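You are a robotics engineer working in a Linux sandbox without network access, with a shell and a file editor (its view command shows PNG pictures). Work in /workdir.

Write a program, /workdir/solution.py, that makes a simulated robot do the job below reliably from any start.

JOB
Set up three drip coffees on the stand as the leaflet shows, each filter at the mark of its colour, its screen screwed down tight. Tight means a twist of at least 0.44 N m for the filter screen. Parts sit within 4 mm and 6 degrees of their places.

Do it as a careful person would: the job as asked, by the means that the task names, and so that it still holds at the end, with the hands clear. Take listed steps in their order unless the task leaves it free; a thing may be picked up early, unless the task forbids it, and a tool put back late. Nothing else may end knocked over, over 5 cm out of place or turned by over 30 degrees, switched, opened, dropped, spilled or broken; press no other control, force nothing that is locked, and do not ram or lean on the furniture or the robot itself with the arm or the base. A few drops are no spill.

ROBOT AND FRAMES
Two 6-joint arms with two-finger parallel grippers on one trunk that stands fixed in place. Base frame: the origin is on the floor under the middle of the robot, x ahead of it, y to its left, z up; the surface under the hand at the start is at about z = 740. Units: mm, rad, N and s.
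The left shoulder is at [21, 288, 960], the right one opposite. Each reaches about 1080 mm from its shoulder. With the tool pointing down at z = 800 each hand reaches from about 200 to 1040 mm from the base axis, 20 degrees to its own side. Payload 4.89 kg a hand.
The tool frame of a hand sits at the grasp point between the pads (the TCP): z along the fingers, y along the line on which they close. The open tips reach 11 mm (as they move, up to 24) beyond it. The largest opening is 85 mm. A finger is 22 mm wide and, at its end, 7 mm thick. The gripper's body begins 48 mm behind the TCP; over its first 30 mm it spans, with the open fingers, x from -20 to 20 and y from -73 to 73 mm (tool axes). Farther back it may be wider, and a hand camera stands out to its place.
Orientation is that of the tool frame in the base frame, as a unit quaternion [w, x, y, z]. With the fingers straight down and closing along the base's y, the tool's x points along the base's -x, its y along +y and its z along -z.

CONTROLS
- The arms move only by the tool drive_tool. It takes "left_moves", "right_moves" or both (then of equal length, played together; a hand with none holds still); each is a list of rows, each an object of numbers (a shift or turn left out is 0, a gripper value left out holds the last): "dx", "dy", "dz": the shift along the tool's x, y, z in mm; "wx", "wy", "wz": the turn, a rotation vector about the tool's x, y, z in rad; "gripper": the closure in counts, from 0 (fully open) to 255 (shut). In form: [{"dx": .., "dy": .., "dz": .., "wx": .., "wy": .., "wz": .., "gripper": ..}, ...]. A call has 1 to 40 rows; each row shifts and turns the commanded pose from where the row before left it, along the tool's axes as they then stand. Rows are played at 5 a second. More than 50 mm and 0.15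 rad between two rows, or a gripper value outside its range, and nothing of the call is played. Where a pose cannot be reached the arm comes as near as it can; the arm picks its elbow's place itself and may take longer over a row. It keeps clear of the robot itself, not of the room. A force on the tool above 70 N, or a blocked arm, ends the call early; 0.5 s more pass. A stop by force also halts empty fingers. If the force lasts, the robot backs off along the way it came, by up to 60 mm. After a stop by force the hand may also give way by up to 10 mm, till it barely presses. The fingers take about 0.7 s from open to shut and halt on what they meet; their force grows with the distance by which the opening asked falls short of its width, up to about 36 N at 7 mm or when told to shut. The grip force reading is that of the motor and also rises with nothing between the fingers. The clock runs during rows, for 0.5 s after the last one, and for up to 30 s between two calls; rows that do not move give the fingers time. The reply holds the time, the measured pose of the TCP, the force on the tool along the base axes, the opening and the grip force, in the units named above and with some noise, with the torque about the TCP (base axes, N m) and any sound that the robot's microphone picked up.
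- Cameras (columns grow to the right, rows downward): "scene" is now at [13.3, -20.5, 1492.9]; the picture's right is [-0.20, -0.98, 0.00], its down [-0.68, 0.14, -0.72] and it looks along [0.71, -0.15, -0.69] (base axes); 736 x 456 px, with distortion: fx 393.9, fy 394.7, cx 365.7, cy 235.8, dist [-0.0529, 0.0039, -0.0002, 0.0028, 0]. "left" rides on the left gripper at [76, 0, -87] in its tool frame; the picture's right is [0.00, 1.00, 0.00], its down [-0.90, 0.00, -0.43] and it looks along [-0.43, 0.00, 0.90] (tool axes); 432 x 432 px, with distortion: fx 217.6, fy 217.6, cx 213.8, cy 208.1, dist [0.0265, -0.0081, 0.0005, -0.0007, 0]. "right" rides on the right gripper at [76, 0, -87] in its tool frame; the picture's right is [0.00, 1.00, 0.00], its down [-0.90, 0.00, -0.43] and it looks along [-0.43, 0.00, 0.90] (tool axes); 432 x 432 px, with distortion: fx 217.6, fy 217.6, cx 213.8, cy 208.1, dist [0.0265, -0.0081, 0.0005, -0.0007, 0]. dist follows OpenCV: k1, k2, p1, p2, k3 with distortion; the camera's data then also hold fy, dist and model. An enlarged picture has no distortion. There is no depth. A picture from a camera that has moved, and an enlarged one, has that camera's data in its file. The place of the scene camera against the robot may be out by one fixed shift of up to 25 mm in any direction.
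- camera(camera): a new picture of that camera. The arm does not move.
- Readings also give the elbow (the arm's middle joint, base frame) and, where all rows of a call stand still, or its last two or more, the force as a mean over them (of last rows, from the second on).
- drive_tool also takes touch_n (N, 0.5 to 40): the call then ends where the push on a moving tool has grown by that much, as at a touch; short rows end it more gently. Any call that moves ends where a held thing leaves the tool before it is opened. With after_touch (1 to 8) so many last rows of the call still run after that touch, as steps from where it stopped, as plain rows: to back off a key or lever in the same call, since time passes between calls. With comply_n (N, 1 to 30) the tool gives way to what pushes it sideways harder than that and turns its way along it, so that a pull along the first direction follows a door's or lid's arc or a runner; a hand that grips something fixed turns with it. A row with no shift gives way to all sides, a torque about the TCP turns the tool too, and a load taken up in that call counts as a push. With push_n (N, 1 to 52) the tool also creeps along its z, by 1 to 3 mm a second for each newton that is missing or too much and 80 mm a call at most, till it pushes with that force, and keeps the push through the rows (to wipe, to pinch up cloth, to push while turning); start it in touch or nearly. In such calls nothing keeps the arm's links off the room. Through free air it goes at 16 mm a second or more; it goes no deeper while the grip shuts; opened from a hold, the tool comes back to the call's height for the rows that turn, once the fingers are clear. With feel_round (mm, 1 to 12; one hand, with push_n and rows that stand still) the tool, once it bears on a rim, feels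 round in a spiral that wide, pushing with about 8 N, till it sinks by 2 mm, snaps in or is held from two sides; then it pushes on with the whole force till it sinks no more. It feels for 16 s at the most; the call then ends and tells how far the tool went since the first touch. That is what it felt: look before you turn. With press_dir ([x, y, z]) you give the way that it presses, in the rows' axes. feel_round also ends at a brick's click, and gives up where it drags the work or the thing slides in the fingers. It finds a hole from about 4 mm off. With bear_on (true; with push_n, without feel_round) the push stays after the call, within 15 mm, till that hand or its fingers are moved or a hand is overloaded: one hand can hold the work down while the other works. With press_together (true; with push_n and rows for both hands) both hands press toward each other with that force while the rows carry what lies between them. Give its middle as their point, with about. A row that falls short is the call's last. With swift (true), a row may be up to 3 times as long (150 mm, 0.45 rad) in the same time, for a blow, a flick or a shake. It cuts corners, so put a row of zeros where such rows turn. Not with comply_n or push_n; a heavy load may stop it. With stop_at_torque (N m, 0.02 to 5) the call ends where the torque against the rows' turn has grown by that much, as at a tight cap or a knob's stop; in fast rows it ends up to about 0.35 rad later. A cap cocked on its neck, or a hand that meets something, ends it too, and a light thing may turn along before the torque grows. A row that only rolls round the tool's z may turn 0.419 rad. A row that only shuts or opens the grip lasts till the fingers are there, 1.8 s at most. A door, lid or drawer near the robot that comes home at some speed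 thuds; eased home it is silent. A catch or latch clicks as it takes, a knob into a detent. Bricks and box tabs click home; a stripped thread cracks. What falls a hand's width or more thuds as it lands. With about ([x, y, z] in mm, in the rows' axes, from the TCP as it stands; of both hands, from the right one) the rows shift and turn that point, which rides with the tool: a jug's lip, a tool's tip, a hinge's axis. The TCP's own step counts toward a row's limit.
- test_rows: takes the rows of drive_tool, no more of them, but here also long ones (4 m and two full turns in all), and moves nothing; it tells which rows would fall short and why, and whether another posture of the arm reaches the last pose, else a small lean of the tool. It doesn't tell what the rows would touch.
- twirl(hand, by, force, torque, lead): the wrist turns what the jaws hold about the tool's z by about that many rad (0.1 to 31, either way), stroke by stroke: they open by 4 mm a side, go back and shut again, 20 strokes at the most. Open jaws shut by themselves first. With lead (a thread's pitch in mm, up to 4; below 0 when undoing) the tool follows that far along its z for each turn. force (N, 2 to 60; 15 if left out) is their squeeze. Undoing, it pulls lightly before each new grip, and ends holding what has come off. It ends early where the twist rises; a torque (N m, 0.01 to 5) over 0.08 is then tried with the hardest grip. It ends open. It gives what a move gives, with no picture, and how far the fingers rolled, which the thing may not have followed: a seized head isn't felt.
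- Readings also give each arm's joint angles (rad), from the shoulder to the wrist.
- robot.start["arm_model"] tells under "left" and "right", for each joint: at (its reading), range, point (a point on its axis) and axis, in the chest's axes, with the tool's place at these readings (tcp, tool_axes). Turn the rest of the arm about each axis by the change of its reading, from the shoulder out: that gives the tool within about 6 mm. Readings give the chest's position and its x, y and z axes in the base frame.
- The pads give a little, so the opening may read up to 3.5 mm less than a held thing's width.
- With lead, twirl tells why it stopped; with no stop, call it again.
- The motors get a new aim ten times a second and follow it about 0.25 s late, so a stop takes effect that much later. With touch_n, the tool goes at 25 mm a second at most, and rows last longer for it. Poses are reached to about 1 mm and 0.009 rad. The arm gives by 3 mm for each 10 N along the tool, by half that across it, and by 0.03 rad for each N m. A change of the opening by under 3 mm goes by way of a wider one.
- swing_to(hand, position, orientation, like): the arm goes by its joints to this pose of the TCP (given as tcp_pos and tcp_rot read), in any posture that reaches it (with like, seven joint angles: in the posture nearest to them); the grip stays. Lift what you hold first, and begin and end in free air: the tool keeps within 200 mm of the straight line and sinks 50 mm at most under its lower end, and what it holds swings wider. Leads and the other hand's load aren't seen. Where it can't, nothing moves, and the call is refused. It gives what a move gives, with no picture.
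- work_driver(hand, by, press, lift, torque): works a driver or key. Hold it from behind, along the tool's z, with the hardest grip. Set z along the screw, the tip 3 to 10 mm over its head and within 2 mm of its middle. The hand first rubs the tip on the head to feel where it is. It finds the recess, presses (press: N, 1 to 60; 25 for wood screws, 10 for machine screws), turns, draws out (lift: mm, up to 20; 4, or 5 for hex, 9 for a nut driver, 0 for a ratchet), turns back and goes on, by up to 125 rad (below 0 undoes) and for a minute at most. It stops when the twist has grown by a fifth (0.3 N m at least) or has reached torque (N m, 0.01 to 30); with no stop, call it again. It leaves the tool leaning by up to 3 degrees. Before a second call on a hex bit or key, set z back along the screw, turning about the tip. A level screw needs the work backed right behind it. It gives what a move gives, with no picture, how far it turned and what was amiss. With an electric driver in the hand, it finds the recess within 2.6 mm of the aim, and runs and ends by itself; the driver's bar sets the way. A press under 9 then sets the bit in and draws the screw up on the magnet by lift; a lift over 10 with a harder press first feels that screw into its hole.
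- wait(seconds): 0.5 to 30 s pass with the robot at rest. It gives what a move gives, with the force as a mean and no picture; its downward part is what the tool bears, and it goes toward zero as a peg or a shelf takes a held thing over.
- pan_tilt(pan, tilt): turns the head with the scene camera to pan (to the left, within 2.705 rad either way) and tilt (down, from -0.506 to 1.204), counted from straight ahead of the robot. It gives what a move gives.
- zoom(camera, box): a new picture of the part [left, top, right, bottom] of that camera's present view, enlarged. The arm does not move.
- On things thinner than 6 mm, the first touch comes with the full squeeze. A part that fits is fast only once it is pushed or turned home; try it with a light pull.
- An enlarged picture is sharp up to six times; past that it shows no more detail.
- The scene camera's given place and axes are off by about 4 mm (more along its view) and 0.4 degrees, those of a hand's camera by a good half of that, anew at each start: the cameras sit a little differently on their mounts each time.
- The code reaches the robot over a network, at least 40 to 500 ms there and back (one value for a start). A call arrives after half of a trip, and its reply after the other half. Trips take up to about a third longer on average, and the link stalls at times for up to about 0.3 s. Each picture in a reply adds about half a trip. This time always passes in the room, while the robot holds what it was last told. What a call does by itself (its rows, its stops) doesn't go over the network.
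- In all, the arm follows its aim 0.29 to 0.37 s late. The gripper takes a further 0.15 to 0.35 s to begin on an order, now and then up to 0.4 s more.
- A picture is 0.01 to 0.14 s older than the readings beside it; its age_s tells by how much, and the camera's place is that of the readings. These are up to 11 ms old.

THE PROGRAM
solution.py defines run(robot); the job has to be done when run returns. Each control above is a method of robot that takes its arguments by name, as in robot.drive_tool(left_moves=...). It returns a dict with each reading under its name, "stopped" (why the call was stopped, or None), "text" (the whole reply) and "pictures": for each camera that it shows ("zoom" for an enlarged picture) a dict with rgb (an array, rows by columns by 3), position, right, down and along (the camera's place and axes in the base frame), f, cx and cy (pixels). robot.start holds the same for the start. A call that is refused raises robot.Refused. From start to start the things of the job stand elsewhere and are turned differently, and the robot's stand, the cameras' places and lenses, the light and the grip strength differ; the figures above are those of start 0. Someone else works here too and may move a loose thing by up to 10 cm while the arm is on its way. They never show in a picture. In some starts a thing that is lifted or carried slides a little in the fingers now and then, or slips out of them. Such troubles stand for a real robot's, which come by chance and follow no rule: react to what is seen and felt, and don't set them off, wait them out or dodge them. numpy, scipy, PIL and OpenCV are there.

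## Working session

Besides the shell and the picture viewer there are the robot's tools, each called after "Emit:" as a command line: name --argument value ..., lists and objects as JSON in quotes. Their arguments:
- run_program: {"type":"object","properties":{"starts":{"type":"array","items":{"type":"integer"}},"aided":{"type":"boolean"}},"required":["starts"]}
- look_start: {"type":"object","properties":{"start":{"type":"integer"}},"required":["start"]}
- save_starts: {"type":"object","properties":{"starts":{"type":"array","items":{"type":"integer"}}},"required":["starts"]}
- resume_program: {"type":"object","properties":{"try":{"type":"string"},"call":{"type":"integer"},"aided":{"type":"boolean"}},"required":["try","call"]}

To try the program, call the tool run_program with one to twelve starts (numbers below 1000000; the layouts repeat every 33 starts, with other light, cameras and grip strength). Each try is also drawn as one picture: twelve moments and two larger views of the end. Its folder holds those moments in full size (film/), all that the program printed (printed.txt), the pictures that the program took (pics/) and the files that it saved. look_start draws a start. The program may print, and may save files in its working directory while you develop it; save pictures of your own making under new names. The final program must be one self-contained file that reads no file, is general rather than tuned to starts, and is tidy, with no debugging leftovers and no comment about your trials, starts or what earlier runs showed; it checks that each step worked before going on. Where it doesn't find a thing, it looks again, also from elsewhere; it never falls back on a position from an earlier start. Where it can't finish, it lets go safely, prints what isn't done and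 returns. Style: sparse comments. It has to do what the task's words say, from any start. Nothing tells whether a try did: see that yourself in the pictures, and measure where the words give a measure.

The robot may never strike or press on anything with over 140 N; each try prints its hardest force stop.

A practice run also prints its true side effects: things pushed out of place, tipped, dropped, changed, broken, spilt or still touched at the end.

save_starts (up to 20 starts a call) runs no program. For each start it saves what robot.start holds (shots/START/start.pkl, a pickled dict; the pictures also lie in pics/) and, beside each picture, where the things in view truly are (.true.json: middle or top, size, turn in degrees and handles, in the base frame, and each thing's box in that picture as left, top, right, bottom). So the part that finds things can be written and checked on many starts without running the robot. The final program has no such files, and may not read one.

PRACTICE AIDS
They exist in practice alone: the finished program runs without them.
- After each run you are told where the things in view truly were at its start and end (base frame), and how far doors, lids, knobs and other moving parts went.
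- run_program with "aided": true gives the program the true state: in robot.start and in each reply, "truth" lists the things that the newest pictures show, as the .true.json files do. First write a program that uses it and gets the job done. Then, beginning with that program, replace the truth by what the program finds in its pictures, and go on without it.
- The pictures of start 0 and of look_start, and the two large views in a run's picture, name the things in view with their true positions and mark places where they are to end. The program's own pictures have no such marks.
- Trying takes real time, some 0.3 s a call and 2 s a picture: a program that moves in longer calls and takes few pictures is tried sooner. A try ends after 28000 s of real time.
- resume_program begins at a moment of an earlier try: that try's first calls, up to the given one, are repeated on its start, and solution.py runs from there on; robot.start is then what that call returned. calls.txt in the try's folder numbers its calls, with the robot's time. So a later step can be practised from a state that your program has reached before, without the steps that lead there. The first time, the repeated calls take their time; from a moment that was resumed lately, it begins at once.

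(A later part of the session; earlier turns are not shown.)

```bash
cd /workdir && cat src/c_vision.py
```

```text
# ---------------------------------------------------------------- vision

class Picture:
    """An enlarged picture, ready for matching: edges by direction, and how much each pixel shows each paint."""
    BINS, FINE = 12, 5

    def __init__(self, shot, mount=np.zeros(6)):
        self.given = np.array(shot['position']), np.stack([shot['right'], shot['down'], shot['along']], 1)
        self.f, self.centre = float(shot['f']), np.array([shot['cx'], shot['cy']])
        self.size = np.array(shot['rgb'].shape[1::-1])
        self.remount(mount)
        rgb = cv2.GaussianBlur(np.asarray(shot['rgb'], np.float32), (0, 0), 0.9)
        self.find_edges(rgb)
        self.find_paints(rgb)

    def remount(self, mount):
        eye, axes = self.given
        self.eye, self.axes = eye + axes @ mount[:3], axes @ turn(mount[3:])

    def find_edges(self, rgb):
        gx, gy = (cv2.Sobel(rgb, cv2.CV_32F, *order) / 8 for order in ((1, 0), (0, 1)))
        channel = np.argmax(gx ** 2 + gy ** 2, -1)[..., None]
        gx, gy = (np.take_along_axis(g, channel, -1)[..., 0] for g in (gx, gy))
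        strength = np.hypot(gx, gy)
        floor = max(1.5, 2.2 * np.percentile(strength, 30))
        edges = cv2.Canny(np.int16(50 * gx), np.int16(50 * gy), 50 * floor, 90 * floor, L2gradient=True)
        edges[0, 0] = 255
        v, u = np.nonzero(edges)
        heading = np.arctan2(gy[v, u], gx[v, u])
        self.gaps = np.empty((self.BINS,) + edges.shape, np.uint8)
        for k, gap in enumerate(self.gaps):
            along = np.cos(2 * heading - 2 * np.pi * k / self.BINS) > 0.8
            blank = np.ones(edges.shape, np.uint8)
            blank[v[along], u[along]] = 0
            gap[:] = self.FINE * np.minimum(cv2.distanceTransform(blank, cv2.DIST_L2, 5), 255 // self.FINE)
        self.gaps[:, [0, -1]] = self.gaps[:, :, [0, -1]] = 255
        self.edges = np.stack([u, v], 1).astype(float)
        self.tree = cKDTree(self.signature(self.edges, heading))

    @staticmethod
    def signature(pixels, heading):
        return np.c_[pixels, 5 * np.cos(2 * heading), 5 * np.sin(2 * heading)]

    def find_paints(self, rgb):
        r, g, b = np.moveaxis(rgb + 4, -1, 0)
        top = np.maximum(np.maximum(r, g), b)
        vivid = 1 - np.minimum(np.minimum(r, g), b) / top
        maps = {'red': ramp(1 - np.maximum(g, b) / r, 0.4, 0.6),
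                'gold': ramp(1 - b / g, 0.42, 0.58) * ramp(g / r, 0.52, 0.62) * ramp(g / r, 1.05, 0.95),
                'blue': ramp(1 - r / b, 0.3, 0.5) * ramp(g / b, 0.95, 0.8),
                'dark': ramp(top, 150, 100) * ramp(vivid, 0.65, 0.45),
                'milk': ramp(np.minimum(r, g), 120, 175) * ramp(vivid, 0.36, 0.26) * ramp(b / g, 1.04, 0.97),
                'steel': ramp(vivid, 0.45, 0.2),
                'wood': ramp(g / r, 0.86, 0.76) * ramp(g / r, 0.42, 0.52) * ramp(b / g, 1.1, 1.0),
                'bamboo': ramp(vivid, 0.25, 0.35) * ramp(g / r, 0.66, 0.73) * ramp(g / r, 0.97, 0.9),
                'paper': ramp(top, 140, 190) * ramp(vivid, 0.28, 0.18)}
        maps['tint'] = np.max([maps[c] for c in COLOURS], 0)
        self.paints = np.stack([np.uint8(255 * maps[p]) for p in PAINTS])
        self.paints[:, [0, -1]] = self.paints[:, :, [0, -1]] = 0

    def project(self, points):
        local = (points - self.eye) @ self.axes
        return self.centre + self.f * local[..., :2] / np.maximum(local[..., 2:], 1)

    def scale(self, points):
        """Pixels to a millimetre."""
        return self.f / np.maximum((points - self.eye) @ self.axes[:, 2], 1)

    def shows(self, points, border=0):
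        pixels = self.project(points)
        return ((pixels > border) & (pixels < self.size - 1 - border)).all(-1)

    def read(self, maps, layer, x, y):
        """Looks maps up at the slopes x, y from the camera's axis."""
        u, v = (np.clip(self.f * slope + (c + 0.5), 0, n - 1).astype(np.int32)
                for slope, c, n in zip((x, y), self.centre.tolist(), self.size.tolist()))
        return maps.ravel()[(layer * maps.shape[1] + v) * maps.shape[2] + u]

    def batches(self, shape, poses):
        """For like poses: their numbers, middles and axes as the camera sees them, and the model's outline."""
        for group, frames, outline in shape.views(self.eye, poses):
            middles = np.float32((poses[group, :3] - self.eye) @ self.axes).T[..., None]
            frames = np.float32(self.axes.T @ frames).transpose(1, 0, 2)
            for i in range(0, len(group), 400):
                yield group[i:i + 400], middles[:, i:i + 400], frames[:, i:i + 400], outline

    def paint_match(self, shape, poses, colour='tint'):
        match = np.zeros(len(poses))
        for batch, middle, frames, (_, _, spots, paints) in self.batches(shape, poses):
            layer = np.where(paints == PAINTS.index('tint'), PAINTS.index(colour), paints)
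            x, y, z = middle + frames @ np.float32(spots.T)
            match[batch] = self.read(self.paints, layer, x / z, y / z).sum(1) / (255 * max(1, len(spots)))
        return match

    def edge_match(self, shape, poses, slack):
        match = np.zeros(len(poses))
        for batch, middle, frames, (points, tangents, _, _) in self.batches(shape, poses):
            (x, y, z), (dx, dy, dz) = middle + frames @ np.float32(points.T), frames @ np.float32(tangents.T)
            x, y = x / z, y / z
            layer = np.rint(np.arctan2(dx - x * dz, y * dz - dy) * (self.BINS / np.pi)).astype(np.int32)
            gap = self.read(self.gaps, layer % self.BINS, x, y) / (self.FINE * (1.2 + slack * self.f / middle[2]))
            match[batch] = np.maximum(0, 1 - gap * gap).mean(1)
        return match

    def pull(self, points, tangents, slack):
        """The picture's edges nearest to a model's: their places, normals and weights."""
        pixels = self.project(points)
        along = self.project(points + 0.1 * tangents) - pixels
        heading = np.arctan2(along[:, 0], -along[:, 1])
        gap, nearest = self.tree.query(self.signature(pixels, heading))
        weight = 1 / (1 + (gap / (1.2 + slack * self.scale(points))) ** 2) ** 2
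        return self.edges[nearest], np.stack([np.cos(heading), np.sin(heading)], 1), weight

    def fit(self, shape, pose, prior, spread, slacks):
        """Slides a model onto the edges. spread is how far each figure of the pose may be from the prior."""
        for slack in slacks:
            _, (frame,), (points, tangents, _, _) = next(shape.views(self.eye, pose[None]))
            arms = points @ frame.T
            targets, normals, weight = self.pull(pose[:3] + arms, tangents @ frame.T, slack)
            pixels = self.project(pose[:3] + arms)
            slope = np.stack([dot(self.project(pose[:3] + arms + 0.01 * e) - pixels, normals) / 0.01
                              for e in np.eye(3)], 1)
            slope = np.c_[slope, np.cross(arms, slope)]
            weighted = slope.T * weight / 4
            pull = weighted @ dot(targets - pixels, normals) - shape.offset(pose, prior) / spread ** 2
            pose = shape.moved(pose, np.linalg.solve(weighted @ slope + np.diag(spread ** -2), pull))
        return pose

    def best_fit(self, shape, poses, prior, spread, colour='tint', tries=5, slack=3.0):
        """Fits from the most likely of the poses, then from around the best; gives its score and pose."""
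        def rate(poses, slack):
            return self.edge_match(shape, poses, slack) - 0.012 * norm(shape.offset(poses, prior) / spread) ** 2

        rng = np.random.default_rng(0)
        jitter = np.minimum(spread, np.sqrt(tries) * np.repeat([1, 1.2 / shape.radius], 3))
        fits = []
        for _ in range(2):
            order = np.argsort(-rate(poses, slack))[:tries]
            fits += [self.fit(shape, poses[i], prior, spread, np.geomspace(0.8 * slack, 0.3, 6)) for i in order]
            scores = rate(np.array(fits), 0.5)
            best = fits[np.argmax(scores)]
            poses, slack = shape.moved(best, jitter * rng.normal(size=(300 * tries, 6))), 1.0
        return scores.max() * np.sqrt(self.paint_match(shape, best[None], colour)[0]), best


def best_of(sights):
    return max(sights, key=lambda sight: sight[0], default=(0.0, None))


def tilts(most):
    """Tilts about a sixth of a radian apart."""
    return np.concatenate([np.zeros((1, 3))] + [ring(0.17 * k, 0, 6 * k) for k in range(1, most + 1)])


def combine(places, turns):
    return np.c_[np.repeat(places, len(turns), 0), np.tile(turns, (len(places), 1))]


def peaks(poses, scores, apart, count):
    """Groups of good poses, best first, that lie apart from each other."""
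    order = np.argsort(-scores)[:4000]
    for _ in range(count):
        if not len(order):
            return
        near = norm(poses[order, :2] - poses[order[0], :2]) < apart
        yield poses[order[near][:40]]
        order = order[~near]


# How far a pose may be from what is expected, in mm and rad.
STANDING = np.array([6, 6, 0.7, 0.01, 0.01, 0.01])
LEVEL = np.array([6, 6, 4, 0.01, 0.01, 0.01])
SNUG = np.array([3, 3, 3, 0.08, 0.08, 0.08])
LOOSE = np.array([15, 15, 6, 0.3, 0.3, 0.3])
RESTING = np.array([50, 50, 3, 0.25, 0.25, 0.25])
ANYHOW = np.array([50, 50, 6, 1.0, 1.0, 1.0])
SHIFTED = np.array([15, 15, 1e-2, 1e-5, 1e-5, 0.06])
FLAT = np.array([50, 50, 1e-2, 1e-5, 1e-5, 1.0])
EVERY_WAY = np.concatenate([ring(np.sin(a), np.cos(a), max(1, round(18 * np.sin(a))))
                            for a in np.radians([1, 22, 45, 68, 90, 111, 132, 155, 178])])


def refine(picture, part, pose, spread):
    """(score, pose) of a part that is close to the given pose."""
    near = np.arange(-9, 10, 3)
    turns = tilts(2 if spread[3] > 0.1 else 0) @ turn(pose[3:]).T
    poses = part.shape.moved(pose, combine(grid(near, near, near[np.abs(near) < spread[2]]), turns))
    return picture.best_fit(part.shape, poses, pose, spread, part.colour, tries=8)


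def find_held(picture, part, pose, pinch, across):
    """(score, pose) of a part between the pads. It is likelier to have stayed than to have slid or turned there."""
    shape, slide = part.shape, np.stack([unit(np.cross(across, UP)), UP])
    near = np.arange(-2, 3)
    stayed = picture.best_fit(shape, shape.moved(pose, grid(near, near, near, [0], [0], [0])), pose, SNUG,
                              part.colour, slack=1.5)
    turns = np.outer(np.arange(-1.1, 1.15, 0.1), across)
    slides = grid(*[np.arange(-12, 13, 2)] * 2) @ slide
    poses = np.concatenate([pose_of(pinch + apply(r, pose[:3] - pinch) + slides, r @ axis_of(pose))
                            for r in turn(turns)])
    scores = picture.edge_match(shape, poses, 1.5) * np.sqrt(picture.paint_match(shape, poses, part.colour))
    slid = [picture.best_fit(shape, group, group[0], SNUG, part.colour, tries=2, slack=1.5)
            for group in peaks(poses, scores, 4, 4)]
    return best_of([stayed] + [(score - 0.05, pose) for score, pose in slid])


def find_parts(picture, shape, colour, area):
    """(score, pose) of likely parts of one kind that stand on the given points of the table."""
    places = np.c_[area, np.full(len(area), TABLE + 5 + shape.height / 2)]
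    places = places[picture.shows(places, 0.7 * shape.radius * picture.scale(places)[:, None])]
    upright = combine(places, tilts(0))
    paint = picture.paint_match(shape, upright, colour)
    upright, paint = upright[paint > 0.35], paint[paint > 0.35]
    rough = np.sqrt(paint) * picture.edge_match(shape, upright, 4.0)
    poses = combine(upright[np.argsort(-rough)[:500], :3], tilts(2))
    scores = picture.edge_match(shape, poses, 2.5) * np.sqrt(picture.paint_match(shape, poses, colour))
    return [picture.best_fit(shape, group, group[0] * (1, 1, 1, 0, 0, 0), RESTING, colour, tries=2)
            for group in peaks(poses[scores > 0.4], scores[scores > 0.4], 25, 3 if shape in TINTED else 6)]


def find_fallen(picture, shape, colour, supports, count, tries):
    """(score, pose) of likely parts of one kind that lie any way up over the given points."""
    supports, rated = supports[picture.shows(supports + 20 * UP)], []
    for axis in EVERY_WAY:
        tilt = np.arccos(axis[2])
        poses = pose_of(supports + UP * shape.depth(tilt), axis)
        paint = picture.paint_match(shape, poses, colour)
        poses, paint = poses[paint > 0.25], paint[paint > 0.25]
        scores = np.sqrt(paint) * picture.edge_match(shape, poses, 4.0) - 0.1 * shape.unrest(tilt)
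        best = np.argsort(-scores)[:200]
        rated.append((poses[best], scores[best]))
    fits = (picture.best_fit(shape, group, group[0], ANYHOW, colour, tries, slack=4.0)
            for group in peaks(*join(rated), 25, count))
    return [(score - 0.2 * shape.unrest(norm(pose[3:])), pose) for score, pose in fits]


def find_rigid(picture, shape, xs, ys, z, degrees, slack, spread=FLAT):
    """(score, pose) of the likeliest place of a stand, board, leaflet or table."""
    poses = combine(grid(xs, ys, [z]), grid([0], [0], np.radians(degrees)))
    paint = picture.paint_match(shape, poses)
    poses, paint = poses[np.argsort(-paint)[:15000]], np.sort(paint)[::-1][:15000]
    return best_of(picture.best_fit(shape, group, group[0], spread, tries=3, slack=slack)
                   for group in peaks(poses, paint * picture.edge_match(shape, poses, slack), 4 * slack, 5))


def calibrate(pictures, stand):
    """How a hand's camera sits on its mount, and the stand's pose, from views of the stand."""
    points, tangents = STAND.outline[:2]
    matches = []
    for picture in pictures:
        near = np.arange(-45, 46, 5)
        score, pose = find_rigid(picture, STAND, stand[0] + near, stand[1] + near, stand[2],
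                                 np.degrees(stand[5]) + np.arange(-4, 5, 2), 5.0, FLAT + (0, 0, 4, 0, 0, 0))
        if score > 0.35:
            stand = np.r_[pose[:2], stand[2:5], pose[5]]
            axes = spin(pose[5])
            matches.append((picture, picture.pull(pose[:3] + points @ axes.T, tangents @ axes.T, 0.6)))
    if len(matches) < 2:
        raise Trouble('the hand camera does not see the stand')

    def misses(x):
        out = [x[:6] / (3, 3, 4, 0.005, 0.005, 0.005)]
        for picture, (targets, normals, weight) in matches:
            picture.remount(x[:6])
            pixels = picture.project((x[6], x[7], stand[2]) + points @ spin(x[8]).T)
            out.append(np.sqrt(weight) * dot(targets - pixels, normals))
        return np.concatenate(out)

    x = least_squares(misses, np.r_[np.zeros(6), stand[[0, 1, 5]]], loss='soft_l1', x_scale='jac').x
    return x[:6], np.r_[x[6:8], stand[2:5], x[8]]
```

```bash
cd /workdir && cat src/d_arm.py
```

```text
# ---------------------------------------------------------------- the arm and the room

SIDES = {'left': -1.0, 'right': 1.0}
ARM_BASE = np.array([60.0, -420.0, 960.0])
WRIST = 242.0
ROLL_LIMIT = np.radians(170)
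CAMERA = np.array([76.0, 0.0, -87.0])
CAMERA_AXES = np.array([[0, -0.903, -0.43], [1, 0, 0], [0, -0.43, 0.903]])
PARKED = {'left': np.array([480.0, 450.0, 1000.0]), 'right': np.array([450.0, -580.0, 1000.0])}
ROOMY = 25.0
BACK = 65.0


def tool(heading, lean=0.0):
    """Fingers down with the camera toward the heading; lean tips the fingers that way and the camera up."""
    return spin(heading) @ turn(np.multiply.outer(lean, (0, -1.0, 0))) @ np.diag([1.0, -1.0, -1.0])


def tip_length(opening):
    return np.sqrt(57.5 ** 2 - (opening / 2 - 5.5) ** 2) - 33


@lru_cache(maxsize=None)
def hand_balls(opening):
    """The hand as balls (x, y, z, radius) in the tool frame."""
    y, tip = opening / 2, tip_length(opening)
    upper, lower = np.array([55 + opening / 12, -63.5 - 0.28 * opening]), np.array([y + 25.7, tip - 51])
    finger = [(8, y + 3.5, tip - back, 3.5) for back in (3, 14, 25, 35)] + [
        (4, y + 10, tip - 11, 4), (4, y + 10, tip - 22, 4), (6, y + 15, tip - 38, 8),
        (12, y + 7.7, tip - 44.5, 7.5), (13, y / 2 + 10.5, tip / 2 - 61, 6.5),
        (9, *lower, 7), (9, *(lower + upper) / 2, 8), (9, *upper, 8)]
    body = [(0, 14, -84, 24), (0, -14, -84, 24), (0, 0, -108, 40), (0, 0, -145, 42), (0, 0, -190, 45),
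            (82, 0, -100, 27), (55, 0, -118, 14)] + [(-38, side, z, 15) for side in (-8, 8) for z in (-78, -100)]
    return np.array([(i * x, j * y, z, r) for x, y, z, r in finger for i in (-1, 1) for j in (-1, 1)] + body)


def posture(side, position, rotation):
    """For tool poses: the reach to spare, the wrist's roll, and the arm as balls."""
    mirror = np.array([1, SIDES[side], 1])
    x, y, z = (rotation[..., i] * mirror for i in range(3))
    wrist = position * mirror - WRIST * z - ARM_BASE
    heading = np.arctan2(wrist[..., 1], wrist[..., 0]) - np.arcsin(134 / np.maximum(norm(wrist[..., :2]), 135))
    across = np.stack([-np.sin(heading), np.cos(heading), 0 * heading], -1)
    link = unit(np.cross(z, across))
    end = wrist - 100 * link - 134 * across
    span = norm(end)[..., None]
    along = (425 ** 2 - 392 ** 2 + span ** 2) / (2 * span)
    elbow = along * unit(end) + np.sqrt(np.maximum(425 ** 2 - along ** 2, 0)) * np.cross(unit(end), across)
    centres = np.stack([wrist, wrist - 20 * z, wrist - 50 * link] + [end + d * across for d in (-10, 45, 100, 150)]
                       + [end + t * (elbow - end) + 7 * across for t in (0.15, 0.3, 0.45, 0.6, 0.8, 1)], -2)
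    radii = np.broadcast_to(np.repeat([[58.0], [72.0]], (3, 10), 0), centres.shape[:-1] + (1,))
    balls = np.concatenate([(centres + ARM_BASE) * mirror, radii], -1)
    spare = np.minimum(817 - span[..., 0], 1000 * (0.95 - np.abs(dot(z, across))))
    return spare, np.arctan2(dot(link, y), -dot(link, x)), balls


def place_balls(balls, position, rotation):
    centres = position[..., None, :] + balls[:, :3] @ np.swapaxes(rotation, -1, -2)
    return np.concatenate([centres, np.broadcast_to(balls[:, 3:], centres.shape[:-1] + (1,))], -1)


def load_balls(shape, middle, axis):
    rings = [ring(r, z - shape.height / 2, 12) for r, low, high in shape.blocks for z in (low, high)]
    points = middle + np.concatenate(rings) @ swing(UP, axis).T
    return np.c_[points, np.zeros(len(points))]


def outside(points, pose, size):
    """How far points are outside a rectangle on the table."""
    return (np.abs((points[..., :2] - pose[:2]) @ spin(pose[5])[:2, :2]) - np.divide(size, 2)).max(-1)


class Part:
    def __init__(self, shape, colour, pose, well=None):
        self.shape, self.colour, self.pose, self.well = shape, colour, pose, well

    @property
    def kind(self):
        return self.shape, self.colour

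    @property
    def fallen(self):
        return norm(self.pose[3:]) > 0.55

    def overlaps(self, other):
        """Whether the two cannot both be where they are thought to be."""
        if {self.shape, other.shape} == {SCREEN, CUP} and other.well is not None:
            return False
        apart = self.pose[:3] - other.pose[:3]
        return (norm(apart[:2]) < 0.7 * (self.shape.radius + other.shape.radius)
                and abs(apart[2]) < 0.35 * (self.shape.height + other.shape.height))

    @property
    def resting(self):
        """Whether it stands on the table or a board."""
        return not self.fallen and self.pose[2] - self.shape.height / 2 < TABLE + 17

    def __str__(self):
        return f'{self.colour} {self.shape.name}' if self.shape in TINTED else self.shape.name


class Room:
    """What is known of the table and all on it."""

    def __init__(self):
        self.stand = self.leaflet = self.table = None
        self.boards, self.parts, self.marks = [], [], []
        self.other_arm = np.zeros((0, 4))

    def loose(self):
        return [part for part in self.parts if part.well is None]

    def stack(self, well):
        return sorted((part for part in self.parts if part.well == well), key=lambda part: part.pose[2])

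    def wells(self, stand=None):
        stand = self.stand if stand is None else stand
        return stand[..., None, :3] + WELLS @ np.swapaxes(spin(stand[..., 5]), -1, -2)

    def open_wells(self, part):
        """The wells on which this part comes next."""
        return [well for well in range(3)
                if len(self.stack(well)) == STEPS.index(part.shape) and part.colour in ('tint', self.marks[well])]

    def seat(self, shape, well):
        """The pose that a part is to have on its stack."""
        under = [self.wells()[well]] + [part.pose for part in self.stack(well)[:min(3, STEPS.index(shape))]]
        return pose_of(np.r_[under[-1][:2], SEATS[shape] + shape.height / 2])

    def move_stand(self, stand):
        for part in self.parts:
            if part.well is not None:
                part.pose[:3] = stand[:3] + spin(stand[5] - self.stand[5]) @ (part.pose[:3] - self.stand[:3])
        self.stand = stand

    @contextmanager
    def minding(self, balls):
        """Meanwhile the other arm is in the way too."""
        self.other_arm = balls[balls[:, 3] > 5]
        yield
        self.other_arm = balls[:0]

    def off_stand(self, points):
        return outside(points, self.stand, (270, 110))

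    def area(self, spacing, centre, radius):
        """Points of the table round a centre, but for those under the leaflet."""
        points = self.table[:2] + grid(np.arange(15, 640, spacing), np.arange(-585, 586, spacing))
        return points[(norm(points - centre) < radius) & (self.off_leaflet(points) > 15)]

    def supports(self, spacing, centre, radius):
        """Points on which a fallen part may lie: on the table, on the stand, and on or in a stack."""
        area = self.area(spacing, centre, radius)
        points = [np.c_[area, TABLE + np.where(self.off_stand(area) > 0, 5, 20)]]
        for well, place in enumerate(self.wells()):
            for top in self.stack(well)[:4][-2:]:
                heights = top.pose[2] + top.shape.height * np.array([[-0.15], [0.15], [0.5]])
                points.append(combine(area[norm(area - place[:2]) < 30], heights))
        return np.concatenate(points)

    def off_leaflet(self, points):
        return outside(points, self.leaflet + np.r_[spin(self.leaflet[5]) @ (300, 0, 0), 0, 0, 0], (600, 420))

    def solids(self, skip, flat_things):
        """(middle, axes, half sizes, is round, weight). Low flat things are known well: a gap to them counts more."""
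        def box(pose, middle, size, weight=1.0, pitch=0.0):
            axes = spin(pose[5])
            return pose[:3] + axes @ middle, axes @ turn((0, pitch, 0)), np.array(size) / 2, False, weight

        # The wall to the left, the shelf in its corner, and the furniture behind the robot.
        yield box(self.table, (550, 1150, 400), (800, 1000, 2400))
        yield box(self.table, (650, 600, 620), (320, 320, 760))
        yield box(self.table, (-1290, 0, 400), (1000, 4000, 2400))
        yield box(self.leaflet, (110, 0, 112), (80, 426, 305), pitch=np.radians(30))
        if flat_things:
            yield box(self.table, (0, 0, -100), (3000, 3000, 200), 3.0)
            yield box(self.stand, (0, 0, 0), (270, 110, 24), 2.0)
        for board in self.boards:
            yield box(board, (0, 0, 0), (250, 330, 8), 1.0 + 2 * flat_things)
            for y in (-162, 162):
                yield box(board, (0, y, 2), (250, 8, 12), 1.0 + flat_things)
        for part in self.parts:
            if part not in skip:
                axes = swing(UP, axis_of(part.pose))
                for r, low, high in part.shape.blocks:
                    yield (part.pose[:3] + axes[:, 2] * (low + high - part.shape.height) / 2, axes,
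                           np.array([r, r, (high - low) / 2]), True, 1.0)

    def clearance(self, balls, skip=(), flat_things=True):
        """The least gap between each set of balls and the things of the room, up to ROOMY."""
        x, y, z, radius = flat = np.ascontiguousarray(balls.reshape(-1, 4).T, np.float32)
        gap = np.full(len(x), ROOMY, np.float32)
        for middle, axes, half, is_round, weight in self.solids(skip, flat_things):
            (cx, cy, cz), (ex, ey, ez) = middle.tolist(), (np.abs(axes) @ half + ROOMY).tolist()
            near = np.flatnonzero((np.abs(y - cy) < ey + radius) & (np.abs(z - cz) < ez + radius)
                                  & (np.abs(x - cx) < ex + radius))
            if len(near):
                local = np.abs((flat[:3, near].T - middle) @ axes)
                if is_round:
                    local[:, 0], local[:, 1] = norm(local[:, :2]), 0
                over = local - half
                distance = norm(np.maximum(over, 0)) + np.minimum(over.max(1), 0)
                gap[near] = np.minimum(gap[near], weight * (distance - radius[near]))
        for bx, by, bz, size in self.other_arm.tolist():
            gap = np.minimum(gap, np.sqrt((x - bx) ** 2 + (y - by) ** 2 + (z - bz) ** 2) - radius - size)
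        return gap.reshape(balls.shape[:-1]).min(-1)

    def judge(self, side, position, rotation, balls, skip=()):
        """For tool poses: the reach to spare, the wrist's roll and the clearance of hand and arm."""
        spare, roll, arm = posture(side, position, rotation)
        spare = np.where(np.abs(roll) < ROLL_LIMIT, spare, -1)
        gap, able = np.full(spare.shape, -ROOMY), spare > 0
        if able.any():
            hand = place_balls(balls, position[able], rotation[able])
            gap[able] = self.clearance(np.concatenate([hand, arm[able]], -2), skip)
        return spare, roll, gap

    def route(self, side, start, goal, balls, skip=()):
        """Tool poses from start to goal that rise clear of everything on the way, or None."""
        (p0, r0), (p1, r1) = start, goal
        x, y, z, w = Rotation.from_matrix(r1 @ r0.T).as_quat(canonical=True)
        twist = 2 * np.arctan2(z, w)
        rest = turn_vector(spin(-twist) @ r1 @ r0.T)
        floor = 12 + max([TABLE + 30] + [part.pose[2] + part.shape.height / 2 + 6
                                         for part in self.loose() if part not in skip])
        low = max(p[2] - (place_balls(balls, p, r) @ (0, 0, 1, -1)).min() for p, r in (start, goal))
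        lowest = floor + low if norm(p1[:2] - p0[:2]) > 90 else 0
        base = ARM_BASE * (1, SIDES[side], 1)
        best = None
        for pull, rise in sorted(grid([0, 50, 130, 260], [0, 25, 60, 110, 180]).tolist(), key=sum):
            corners = [np.r_[p[:2] + pull * unit((base - p)[:2]), max(p[2], lowest) + rise] for p in (p0, p1)]
            for angle in (twist, twist - np.copysign(2 * np.pi, twist)):
                steps = int(max(norm(corners[1] - corners[0]) / 40, (abs(angle) + norm(rest)) / 0.14)) + 1
                up, down = (int(np.ceil(norm(a - b) / 30)) for a, b in zip(corners, (p0, p1)))
                positions = np.concatenate([np.linspace(p0, corners[0], up, endpoint=False),
                                            np.linspace(*corners, steps, endpoint=False),
                                            np.linspace(corners[1], p1, down + 1)])
                t = np.clip((np.arange(len(positions)) - up) / steps, 0, 1)
                rotations = spin(t * angle) @ turn(np.outer(t, rest)) @ r0
                spare, roll, _ = posture(side, positions, rotations)
                if (spare[1:].min() < min(2, spare[0] - 10) or np.abs(np.diff(roll)).max() > 1
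                        or np.abs(roll[1:]).max() > max(ROLL_LIMIT, abs(roll[0]))):
                    continue
                fine = [np.concatenate([a, (a[1:] + a[:-1]) / 2]) for a in (positions, rotations)]
                gap = self.clearance(arm_balls(side, *fine, balls), skip)
                wanted = np.minimum(gap[0] + 0.3 * norm(fine[0] - p0), gap[len(t) - 1] + 0.3 * norm(fine[0] - p1))
                short = (np.minimum(wanted - 2, 16) - gap).max()
                if short <= 0:
                    return positions, rotations
                if gap.min() >= min(6, gap[0], gap[len(t) - 1]) and (best is None or short < best[0]):
                    best = short, (positions, rotations)


def arm_balls(side, position, rotation, balls):
    return np.concatenate([place_balls(balls, position, rotation), posture(side, position, rotation)[2]], -2)


class Camera:
    def __init__(self, robot, name):
        self.robot, self.name, self.lens, self.mount = robot, name, robot.start['pictures'][name], np.zeros(6)
        self.size = np.array(self.lens['rgb'].shape[1::-1])

    def enlarge(self, slopes, width):
        """An enlarged picture round a direction; both are given as slopes from the camera's axis."""
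        half = np.clip(self.lens['f'] * width / self.size.min(), 1 / 12, 1 / 2) * self.size
        bent = slopes * (1 + self.lens['dist'][0] * min(slopes @ slopes, 1))
        centre = np.clip((self.lens['cx'], self.lens['cy']) + self.lens['f'] * bent, half, self.size - half)
        reply = self.robot.zoom(camera=self.name, box=[int(v) for v in np.r_[centre - half, centre + half]])
        return Picture(reply['pictures']['zoom'], self.mount)

    def picture(self, point, radius):
        """An enlarged picture of all within a radius of the point."""
        eye, axes = self.place()
        ray = (point - eye) @ axes
        depth = max(ray[2], 50)
        return self.enlarge(ray[:2] / depth, radius * norm(ray) / depth ** 2)

    def close_up(self, shape, pose, margin=12):
        return self.picture(pose[:3], np.hypot(shape.radius, shape.height / 2) + margin)

    def hidden(self, point, balls):
        eye = self.place()[0]
        return (norm(np.cross(unit(point - eye), balls[:, :3] - eye)) < balls[:, 3] + 3).any()


class Head(Camera):
    def __init__(self, robot):
        super().__init__(robot, 'scene')
        self.pictures = []

    def place(self):
        return self.pictures[0].eye, self.pictures[0].axes

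    def overview(self):
        """The whole table, then its thirds."""
        self.robot.pan_tilt(pan=0.0, tilt=0.72)
        self.pictures = [self.enlarge(np.array(slopes), width) for slopes, width in (
            ((0.07, -0.04), 0.452), ((-0.26, 0), 0.217), ((0.08, 0), 0.217), ((0.42, 0), 0.217))]
        return self.pictures

    def correct(self, shift):
        """Takes note that the camera is so far from where it is said to be."""
        self.mount[:3] += shift @ self.place()[1]
        for picture in self.pictures:
            picture.remount(self.mount)


class Hand(Camera):
    def __init__(self, robot, side, readings):
        super().__init__(robot, side)
        self.side, self.readings = side, readings
        self.span, self.part, self.grip, self.held = 85.0, None, None, None
        self.home = list(self.read('joint angles'))

    def read(self, name):
        return self.readings[f'{self.side}_{name}']

    @property
    def position(self):
        return np.array(self.read('tcp_pos'), float)

    @property
    def rotation(self):
        return Rotation.from_quat(np.roll(self.read('tcp_rot'), -1)).as_matrix()

    def place(self):
        return self.position + self.rotation @ CAMERA, self.rotation @ CAMERA_AXES

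    def balls(self):
        own = hand_balls(self.span)
        return np.concatenate([own, load_balls(self.part.shape, *self.held)]) if self.part else own

    def foot(self):
        return self.held[0] - self.part.shape.height / 2 * self.held[1]

    def drive(self, rows, **options):
        """Plays rows; gives the reason if they were stopped."""
        for first in range(0, len(rows), 40):
            self.readings.update(self.robot.drive_tool(**{self.side + '_moves': rows[first:first + 40]}, **options))
            if self.readings['stopped']:
                break
        return self.readings['stopped']

    def follow(self, positions, rotations, **options):
        shifts = apply(rotations[:-1].transpose(0, 2, 1), np.diff(positions, axis=0))
        turns = turn_vector(rotations[:-1].transpose(0, 2, 1) @ rotations[1:])
        rows = [dict(zip(('dx', 'dy', 'dz', 'wx', 'wy', 'wz'), row)) for row in np.c_[shifts, turns].tolist()]
        return self.drive(rows + [{'dz': 0.0}] * (not options), **options)

    def move(self, position, rotation=None, step=25.0, **options):
        start = self.rotation
        change = np.zeros(3) if rotation is None else turn_vector(rotation @ start.T)
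        count = int(max(norm(position - self.position) / step, norm(change) / 0.12)) + 2
        return self.follow(np.linspace(self.position, position, count),
                           turn(np.linspace(0 * change, change, count)) @ start, **options)

    def glide(self, position, rotation=None, step=25.0):
        if self.move(position, rotation, step):
            raise Trouble(f'the {self.side} hand was stopped')

    def feel(self, position, force=4.0, step=3.5):
        """Goes slowly toward a position; tells whether it touched something."""
        return bool(self.move(position, step=step, touch_n=force))

    def swing_home(self):
        self.readings.update(self.robot.swing_to(hand=self.side, position=PARKED[self.side].tolist(),
                                                 orientation=[0, 0, 1, 0], like=self.home))

    def back_off(self):
        self.glide(self.position - BACK * self.rotation[:, 2], step=18)

    def aim(self, point, target, way=UP):
        """Lines a point of the tool frame up with a target; the last bit goes by the wrist, which is finer."""
        for _ in range(5):
            position, rotation = self.position, self.rotation
            miss = target - position - rotation @ point
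            miss -= (miss @ way) * way
            if norm(miss) < 0.35:
                return
            if norm(miss) > 1.4:
                self.glide(position + miss)
                continue
            lever = rotation @ (point + (0, 0, WRIST))
            tilted = turn(np.cross(lever, miss - way * (miss @ lever) / (way @ lever)) / (lever @ lever)) @ rotation
            self.glide(position + WRIST * (tilted - rotation)[:, 2], tilted)

    def push(self):
        """How hard the fingertips press."""
        return -(self.read('ft_force') @ self.rotation[:, 2])

    def ease(self):
        for _ in range(6):
            if self.push() > 2.5:
                self.drive([{'dz': -0.17 * self.push()}] * 2 + [{'dz': 0.0}])

    def open(self, span):
        if span != self.span or self.part:
            self.drive([{'gripper': int(np.clip(3 * (85.3 - span), 0, 255)) if span < 85 else 0}])
        self.span, self.part = span, None

    def close(self, width):
        """Shuts the fingers; tells whether they hold something that wide."""
        self.drive([{'gripper': 255}])
        self.span = width
        return self.holds()

    def holds(self):
        return -4.5 < self.read('opening') - self.span < 2.5

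    def check_hold(self):
        if not self.holds():
            raise Trouble(f'the {self.part} slipped out')
```

```bash
cd /workdir && cat src/e_plan.py
```

```text
# ---------------------------------------------------------------- planning

LEANS = np.radians([0, 10, 20, 30, 38, 45, 52, 58])
HEADINGS = np.radians(np.arange(0, 360, 15))
NEVER = 1e3


class Grip:
    """How a part lies in the fingers. lean is the tool's against the part, poise the tool's when it is set down."""
    # Width where it is held, opening to take it, height of the fingertips over its foot.
    USUAL = {GLASS: (56, 74, 42), SAUCER: (80, 85, 6), CUP: (56, 74, 25), SCREEN: (16, 36, 30.5), LID: (18, 38, 24)}
    # For a fallen part: width and height of its broadest hold, and the tilt from which it drops back on its foot.
    BROAD = {GLASS: (54, 40, 0.25), SAUCER: (80, 13, 0.8), CUP: (56, 25, 0.45), SCREEN: (46.5, 1, 0.6),
             LID: (59, 7, 0.7)}

    def __init__(self, shape, lean, broad, middle=None):
        self.shape, self.lean, self.broad, self.axis = shape, lean, broad, tool(0, lean)[2]
        self.poise = np.clip(lean, -0.6, LEANS[-1])
        self.cost = 5 * abs(self.poise)
        if broad:
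            self.width, height, most = self.BROAD[shape]
            self.opening, self.approach = min(85, self.width + 18), 35
            self.middle = (0, 0, tip_length(self.width) - 7) + (shape.height / 2 - height) * self.axis
            left = abs(lean - self.poise) / most
            self.cost += 8 * left ** 2 if left < 1 else 40
        else:
            self.width, self.opening, tips = self.USUAL[shape]
            self.approach = min(BACK, (shape.height - tips + 5) / np.cos(lean))
            x = -9 * min(1, lean / 0.8)
            rise = shape.height / 2 - tips - (x + 11) * np.sin(lean)
            self.middle = (x, 0, tip_length(self.width)) + rise * self.axis
        if middle is not None:
            self.middle = middle
        self.load = load_balls(shape, self.middle, self.axis)
        self.balls = np.r_[hand_balls(self.width), self.load]
        self.lookout = 30 * UP if broad else self.view_past()

    def view_past(self):
        """From where the part is set down to where the camera sees its seat past it, for heading 0."""
        def bearing(points):
            return np.arctan2(CAMERA[0] - points[:, 0], points[:, 2] - CAMERA[2])

        seat = ring(31, (27 if self.shape is SCREEN else 8) - self.shape.height / 2, 12)
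        for back in range(0, 200, 5):
            shift = np.array([-back, 0, self.shape.height + 22])
            if bearing(self.middle + (seat - shift) @ tool(0, self.lean)).max() < bearing(self.load).min():
                break
        return shift

    def taking(self, pose, heading):
        rotation = turn(pose[3:]) @ tool(heading, self.lean)
        return pose[:3] - rotation @ self.middle, rotation

    def setting(self, pose, heading):
        """The tool's pose at which the part, or else a fingertip, comes down on the foot of the given pose."""
        rotation = tool(heading, self.poise)
        front = self.balls[self.balls[:, 2] > -10] if self.broad else self.load
        position = pose[:3] - rotation @ self.middle
        position[..., 2] = pose[2] - self.shape.height / 2 - (front @ np.r_[tool(0, self.poise)[2], -1]).min()
        return position, rotation


@lru_cache(maxsize=None)
def grips(shape, broad):
    return [Grip(shape, lean, broad) for lean in (np.radians(np.arange(-138, 139, 8)) if broad else LEANS)]


def strain(spare, roll, gap):
    cost = 40 / (np.maximum(gap, 0) + 1) + 30 / (np.maximum(spare, 0) + 2) + 2 * ramp(np.abs(roll), 2.5, 3)
    return np.where((gap < 2.5) | (spare < 3), NEVER, cost)


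def grip_costs(room, side, choices, pose, skip, setting):
    """Cost and wrist roll, by grip and heading, of taking a part at a pose or of setting it down there."""
    stops, rotations = [], []
    for grip in choices:
        position, rotation = (grip.setting if setting else grip.taking)(pose, HEADINGS)
        above = spin(HEADINGS) @ grip.lookout if setting else 30 * UP
        stops.append([position + 3 * UP * (setting and grip.broad), position - BACK / 2 * rotation[..., 2],
                      position - BACK * rotation[..., 2], position + (42 if setting else 15) * UP, position + above])
        rotations.append([rotation] * 5)
    opening = min(grip.opening, grip.width + 10) if setting else grip.opening
    spare, roll, gap = room.judge(side, np.swapaxes(stops, 0, 1), np.swapaxes(rotations, 0, 1),
                                  hand_balls(opening), skip)
    spare[1:] += 15 * (spare[1:] > 3)
    return strain(spare.min(0), roll[0], gap.min(0)), roll[0]


def transfers(choices, take, give):
    """(cost, grip, heading to take, heading to give) of the best ways from one pose to another."""
    (take_cost, take_roll), (give_cost, give_roll) = take, give
    rolled = np.abs(take_roll[:, :, None] - give_roll[:, None])
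    own, lean = np.array([(grip.cost, abs(grip.poise)) for grip in choices]).T[..., None, None]
    cost = (take_cost[:, :, None] + give_cost[:, None] + own + rolled * (0.2 + lean)
            + NEVER * ((lean > 0.3) & (rolled > 2.6)))
    best = zip(*np.unravel_index(np.argsort(cost, axis=None)[:8], cost.shape))
    return [(cost[i, j, k], choices[i], HEADINGS[j], HEADINGS[k]) for i, j, k in best if cost[i, j, k] < NEVER]


def free_spots(room, part, near):
    """Poses of a part on flat, free places of the table and boards, the handiest first."""
    places = room.table[:3] + grid(np.arange(70, 380, 25), np.arange(-500, 501, 25), [0])
    radius, flat = part.shape.radius, np.ones(len(places), bool)
    for board in room.boards:
        off_board = outside(places, board, (250, 330))
        flat &= np.abs(off_board + 4) > radius + 14
        places[off_board < 0, 2] = TABLE + 8
    gap = np.min([norm(places[:, :2] - other.pose[:2]) - other.shape.radius for other in room.parts]
                 + [room.off_stand(places), room.off_leaflet(places)], 0) - radius
    cost = norm(places[:, :2] - near) - 4 * np.minimum(gap, 60)
    poses, usable = pose_of(places + UP * part.shape.height / 2), flat & (gap > 22)
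    return [group[0] for group in peaks(poses[usable], -cost[usable], 70, 10)]


HOLD_HEIGHT = SEATS[CUP] + 33
HOLD_SHORT = 9.0
KNOB_HEIGHT = SEATS[SCREEN] + 28.5 + tip_length(16)
DISC_HEIGHT = SEATS[SCREEN] - THREAD + 2 + tip_length(16)


def longest_run(flags):
    edges = np.flatnonzero(np.diff(np.r_[0, flags, 0])).reshape(-1, 2)
    return edges[np.argmax(np.diff(edges))] if len(edges) else (0, 0)


def upright_reach(side, places):
    """The reach to spare of an upright hand above screens at these places."""
    places = places * (1, 1, 0) + UP * (KNOB_HEIGHT + 20)
    return posture(side, places, np.broadcast_to(tool(0), places.shape + (3,)))[0]


def holder_poses(centre, stand_turn, backs=(0,)):
    """Poses from which a hand may hold a cup from the side, with its camera below."""
    headings = stand_turn + np.radians(np.arange(0, 360, 6))
    rotations = np.concatenate([tool(headings, np.radians(lean)) for lean in (-64, -70, -76, -82)])
    return np.r_[centre, HOLD_HEIGHT] - np.multiply.outer(np.add(backs, HOLD_SHORT), rotations[..., 2]), rotations


def screwing_plan(room, well, skip=(), tried=()):
    """(cost, turning side, holding side, holder's pose, headings of a stroke, heading to tighten from) or None."""
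    cup = room.stack(well)[2]
    skip, plans = [*skip, *room.stack(well)[2:]], []
    for turner, holder in (('left', 'right'), ('right', 'left')):
        reach = upright_reach(turner, cup.pose[:3])
        if reach < 3:
            continue
        toward = ARM_BASE * (1, SIDES[turner], 1) - cup.pose[:3]
        headings = np.arctan2(toward[1], toward[0]) + np.radians(np.arange(180, -181, -10))
        places = np.array([[np.r_[cup.pose[:2], z]] * len(headings)
                           for z in (DISC_HEIGHT, KNOB_HEIGHT - THREAD, KNOB_HEIGHT + 20)])
        stops, rotations = holder_poses(cup.pose[:2], room.stand[5], (0, 20, 40, BACK))
        spare, roll, gap = room.judge(holder, stops, np.array([rotations] * 4), hand_balls(70), skip)
        costs = strain(spare.min(0), roll[0], gap.min(0)) + sum(20 * (rotations[..., 2] @ way > 0.97) for way in tried)
        for i in np.argsort(costs)[:min(8, np.sum(costs < NEVER))]:
            with room.minding(arm_balls(holder, stops[0, i], rotations[i], hand_balls(56))):
                spare, _, gap = room.judge(turner, places, np.array([tool(headings)] * 3), hand_balls(20), skip)
            first, last = longest_run((spare.min(0) > 0) & (gap[1:].min(0) > 8))
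            deep_gap, k = max(((min(gap[0, k:k + 9].min(), 15), k) for k in range(first, last - 8)), default=(0, 0))
            if deep_gap > 2:
                cost = costs[i] + 40 / (deep_gap + 1) + 60 / (reach + 2) + 40 / (last - first)
                plans.append((cost, turner, holder, (stops[0, i], rotations[i]), headings[[first, last - 1]],
                              headings[k]))
    return min(plans, key=lambda plan: plan[0], default=None)


def workable(room, stand, limit):
    """Whether, with the stand at this pose, there will be room and reach to screw down all three screens."""
    built = copy(room)
    built.stand = stand
    built.parts = [Part(shape, 'tint', pose_of(np.r_[place[:2], SEATS[shape] + shape.height / 2]), well)
                   for well, place in enumerate(built.wells()) for shape in STEPS[:4]]
    plans = (screwing_plan(built, well) for well in np.argsort(-built.wells()[:, 0]))
    return all(plan and plan[0] < limit for plan in plans)


def stand_move(room, limit, skip=()):
    """The nearest workable pose of the stand to which the way is free, or None."""
    moves = grid(np.arange(-140, 21, 10), np.arange(-100, 101, 10), [0], [0], [0], np.radians(np.arange(-63, 64, 9)))
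    moves = moves[np.max([upright_reach(side, room.wells(room.stand + moves)) for side in SIDES], 0).min(-1) > 11]
    rim = np.concatenate([join(line_edges(rectangle(0, 0, 270, 110, z), 12))[0] for z in (-6, 12)])

    def sides(stand):
        return place_balls(np.c_[rim, np.zeros(len(rim))], stand[..., :3], spin(stand[..., 5]))

    size = np.c_[norm(moves[:, :2]) / 47, np.abs(moves[:, 5]) / 0.49]
    overhang = room.table[0] - sides(room.stand + moves)[..., 0].min(-1)
    order = np.argsort(norm(size) + (size.max(1) > 1) + np.maximum(overhang + 5, 0) / 12)
    least = min(8, room.clearance(sides(room.stand), skip, False) - 1)
    for move in moves[order[overhang[order] < 30]]:
        way = room.stand + np.outer((0.25, 0.5, 0.75, 1), move)
        if room.clearance(sides(way), skip, False).min() > least and workable(room, way[-1], limit):
            return way[-1]
    return None
```

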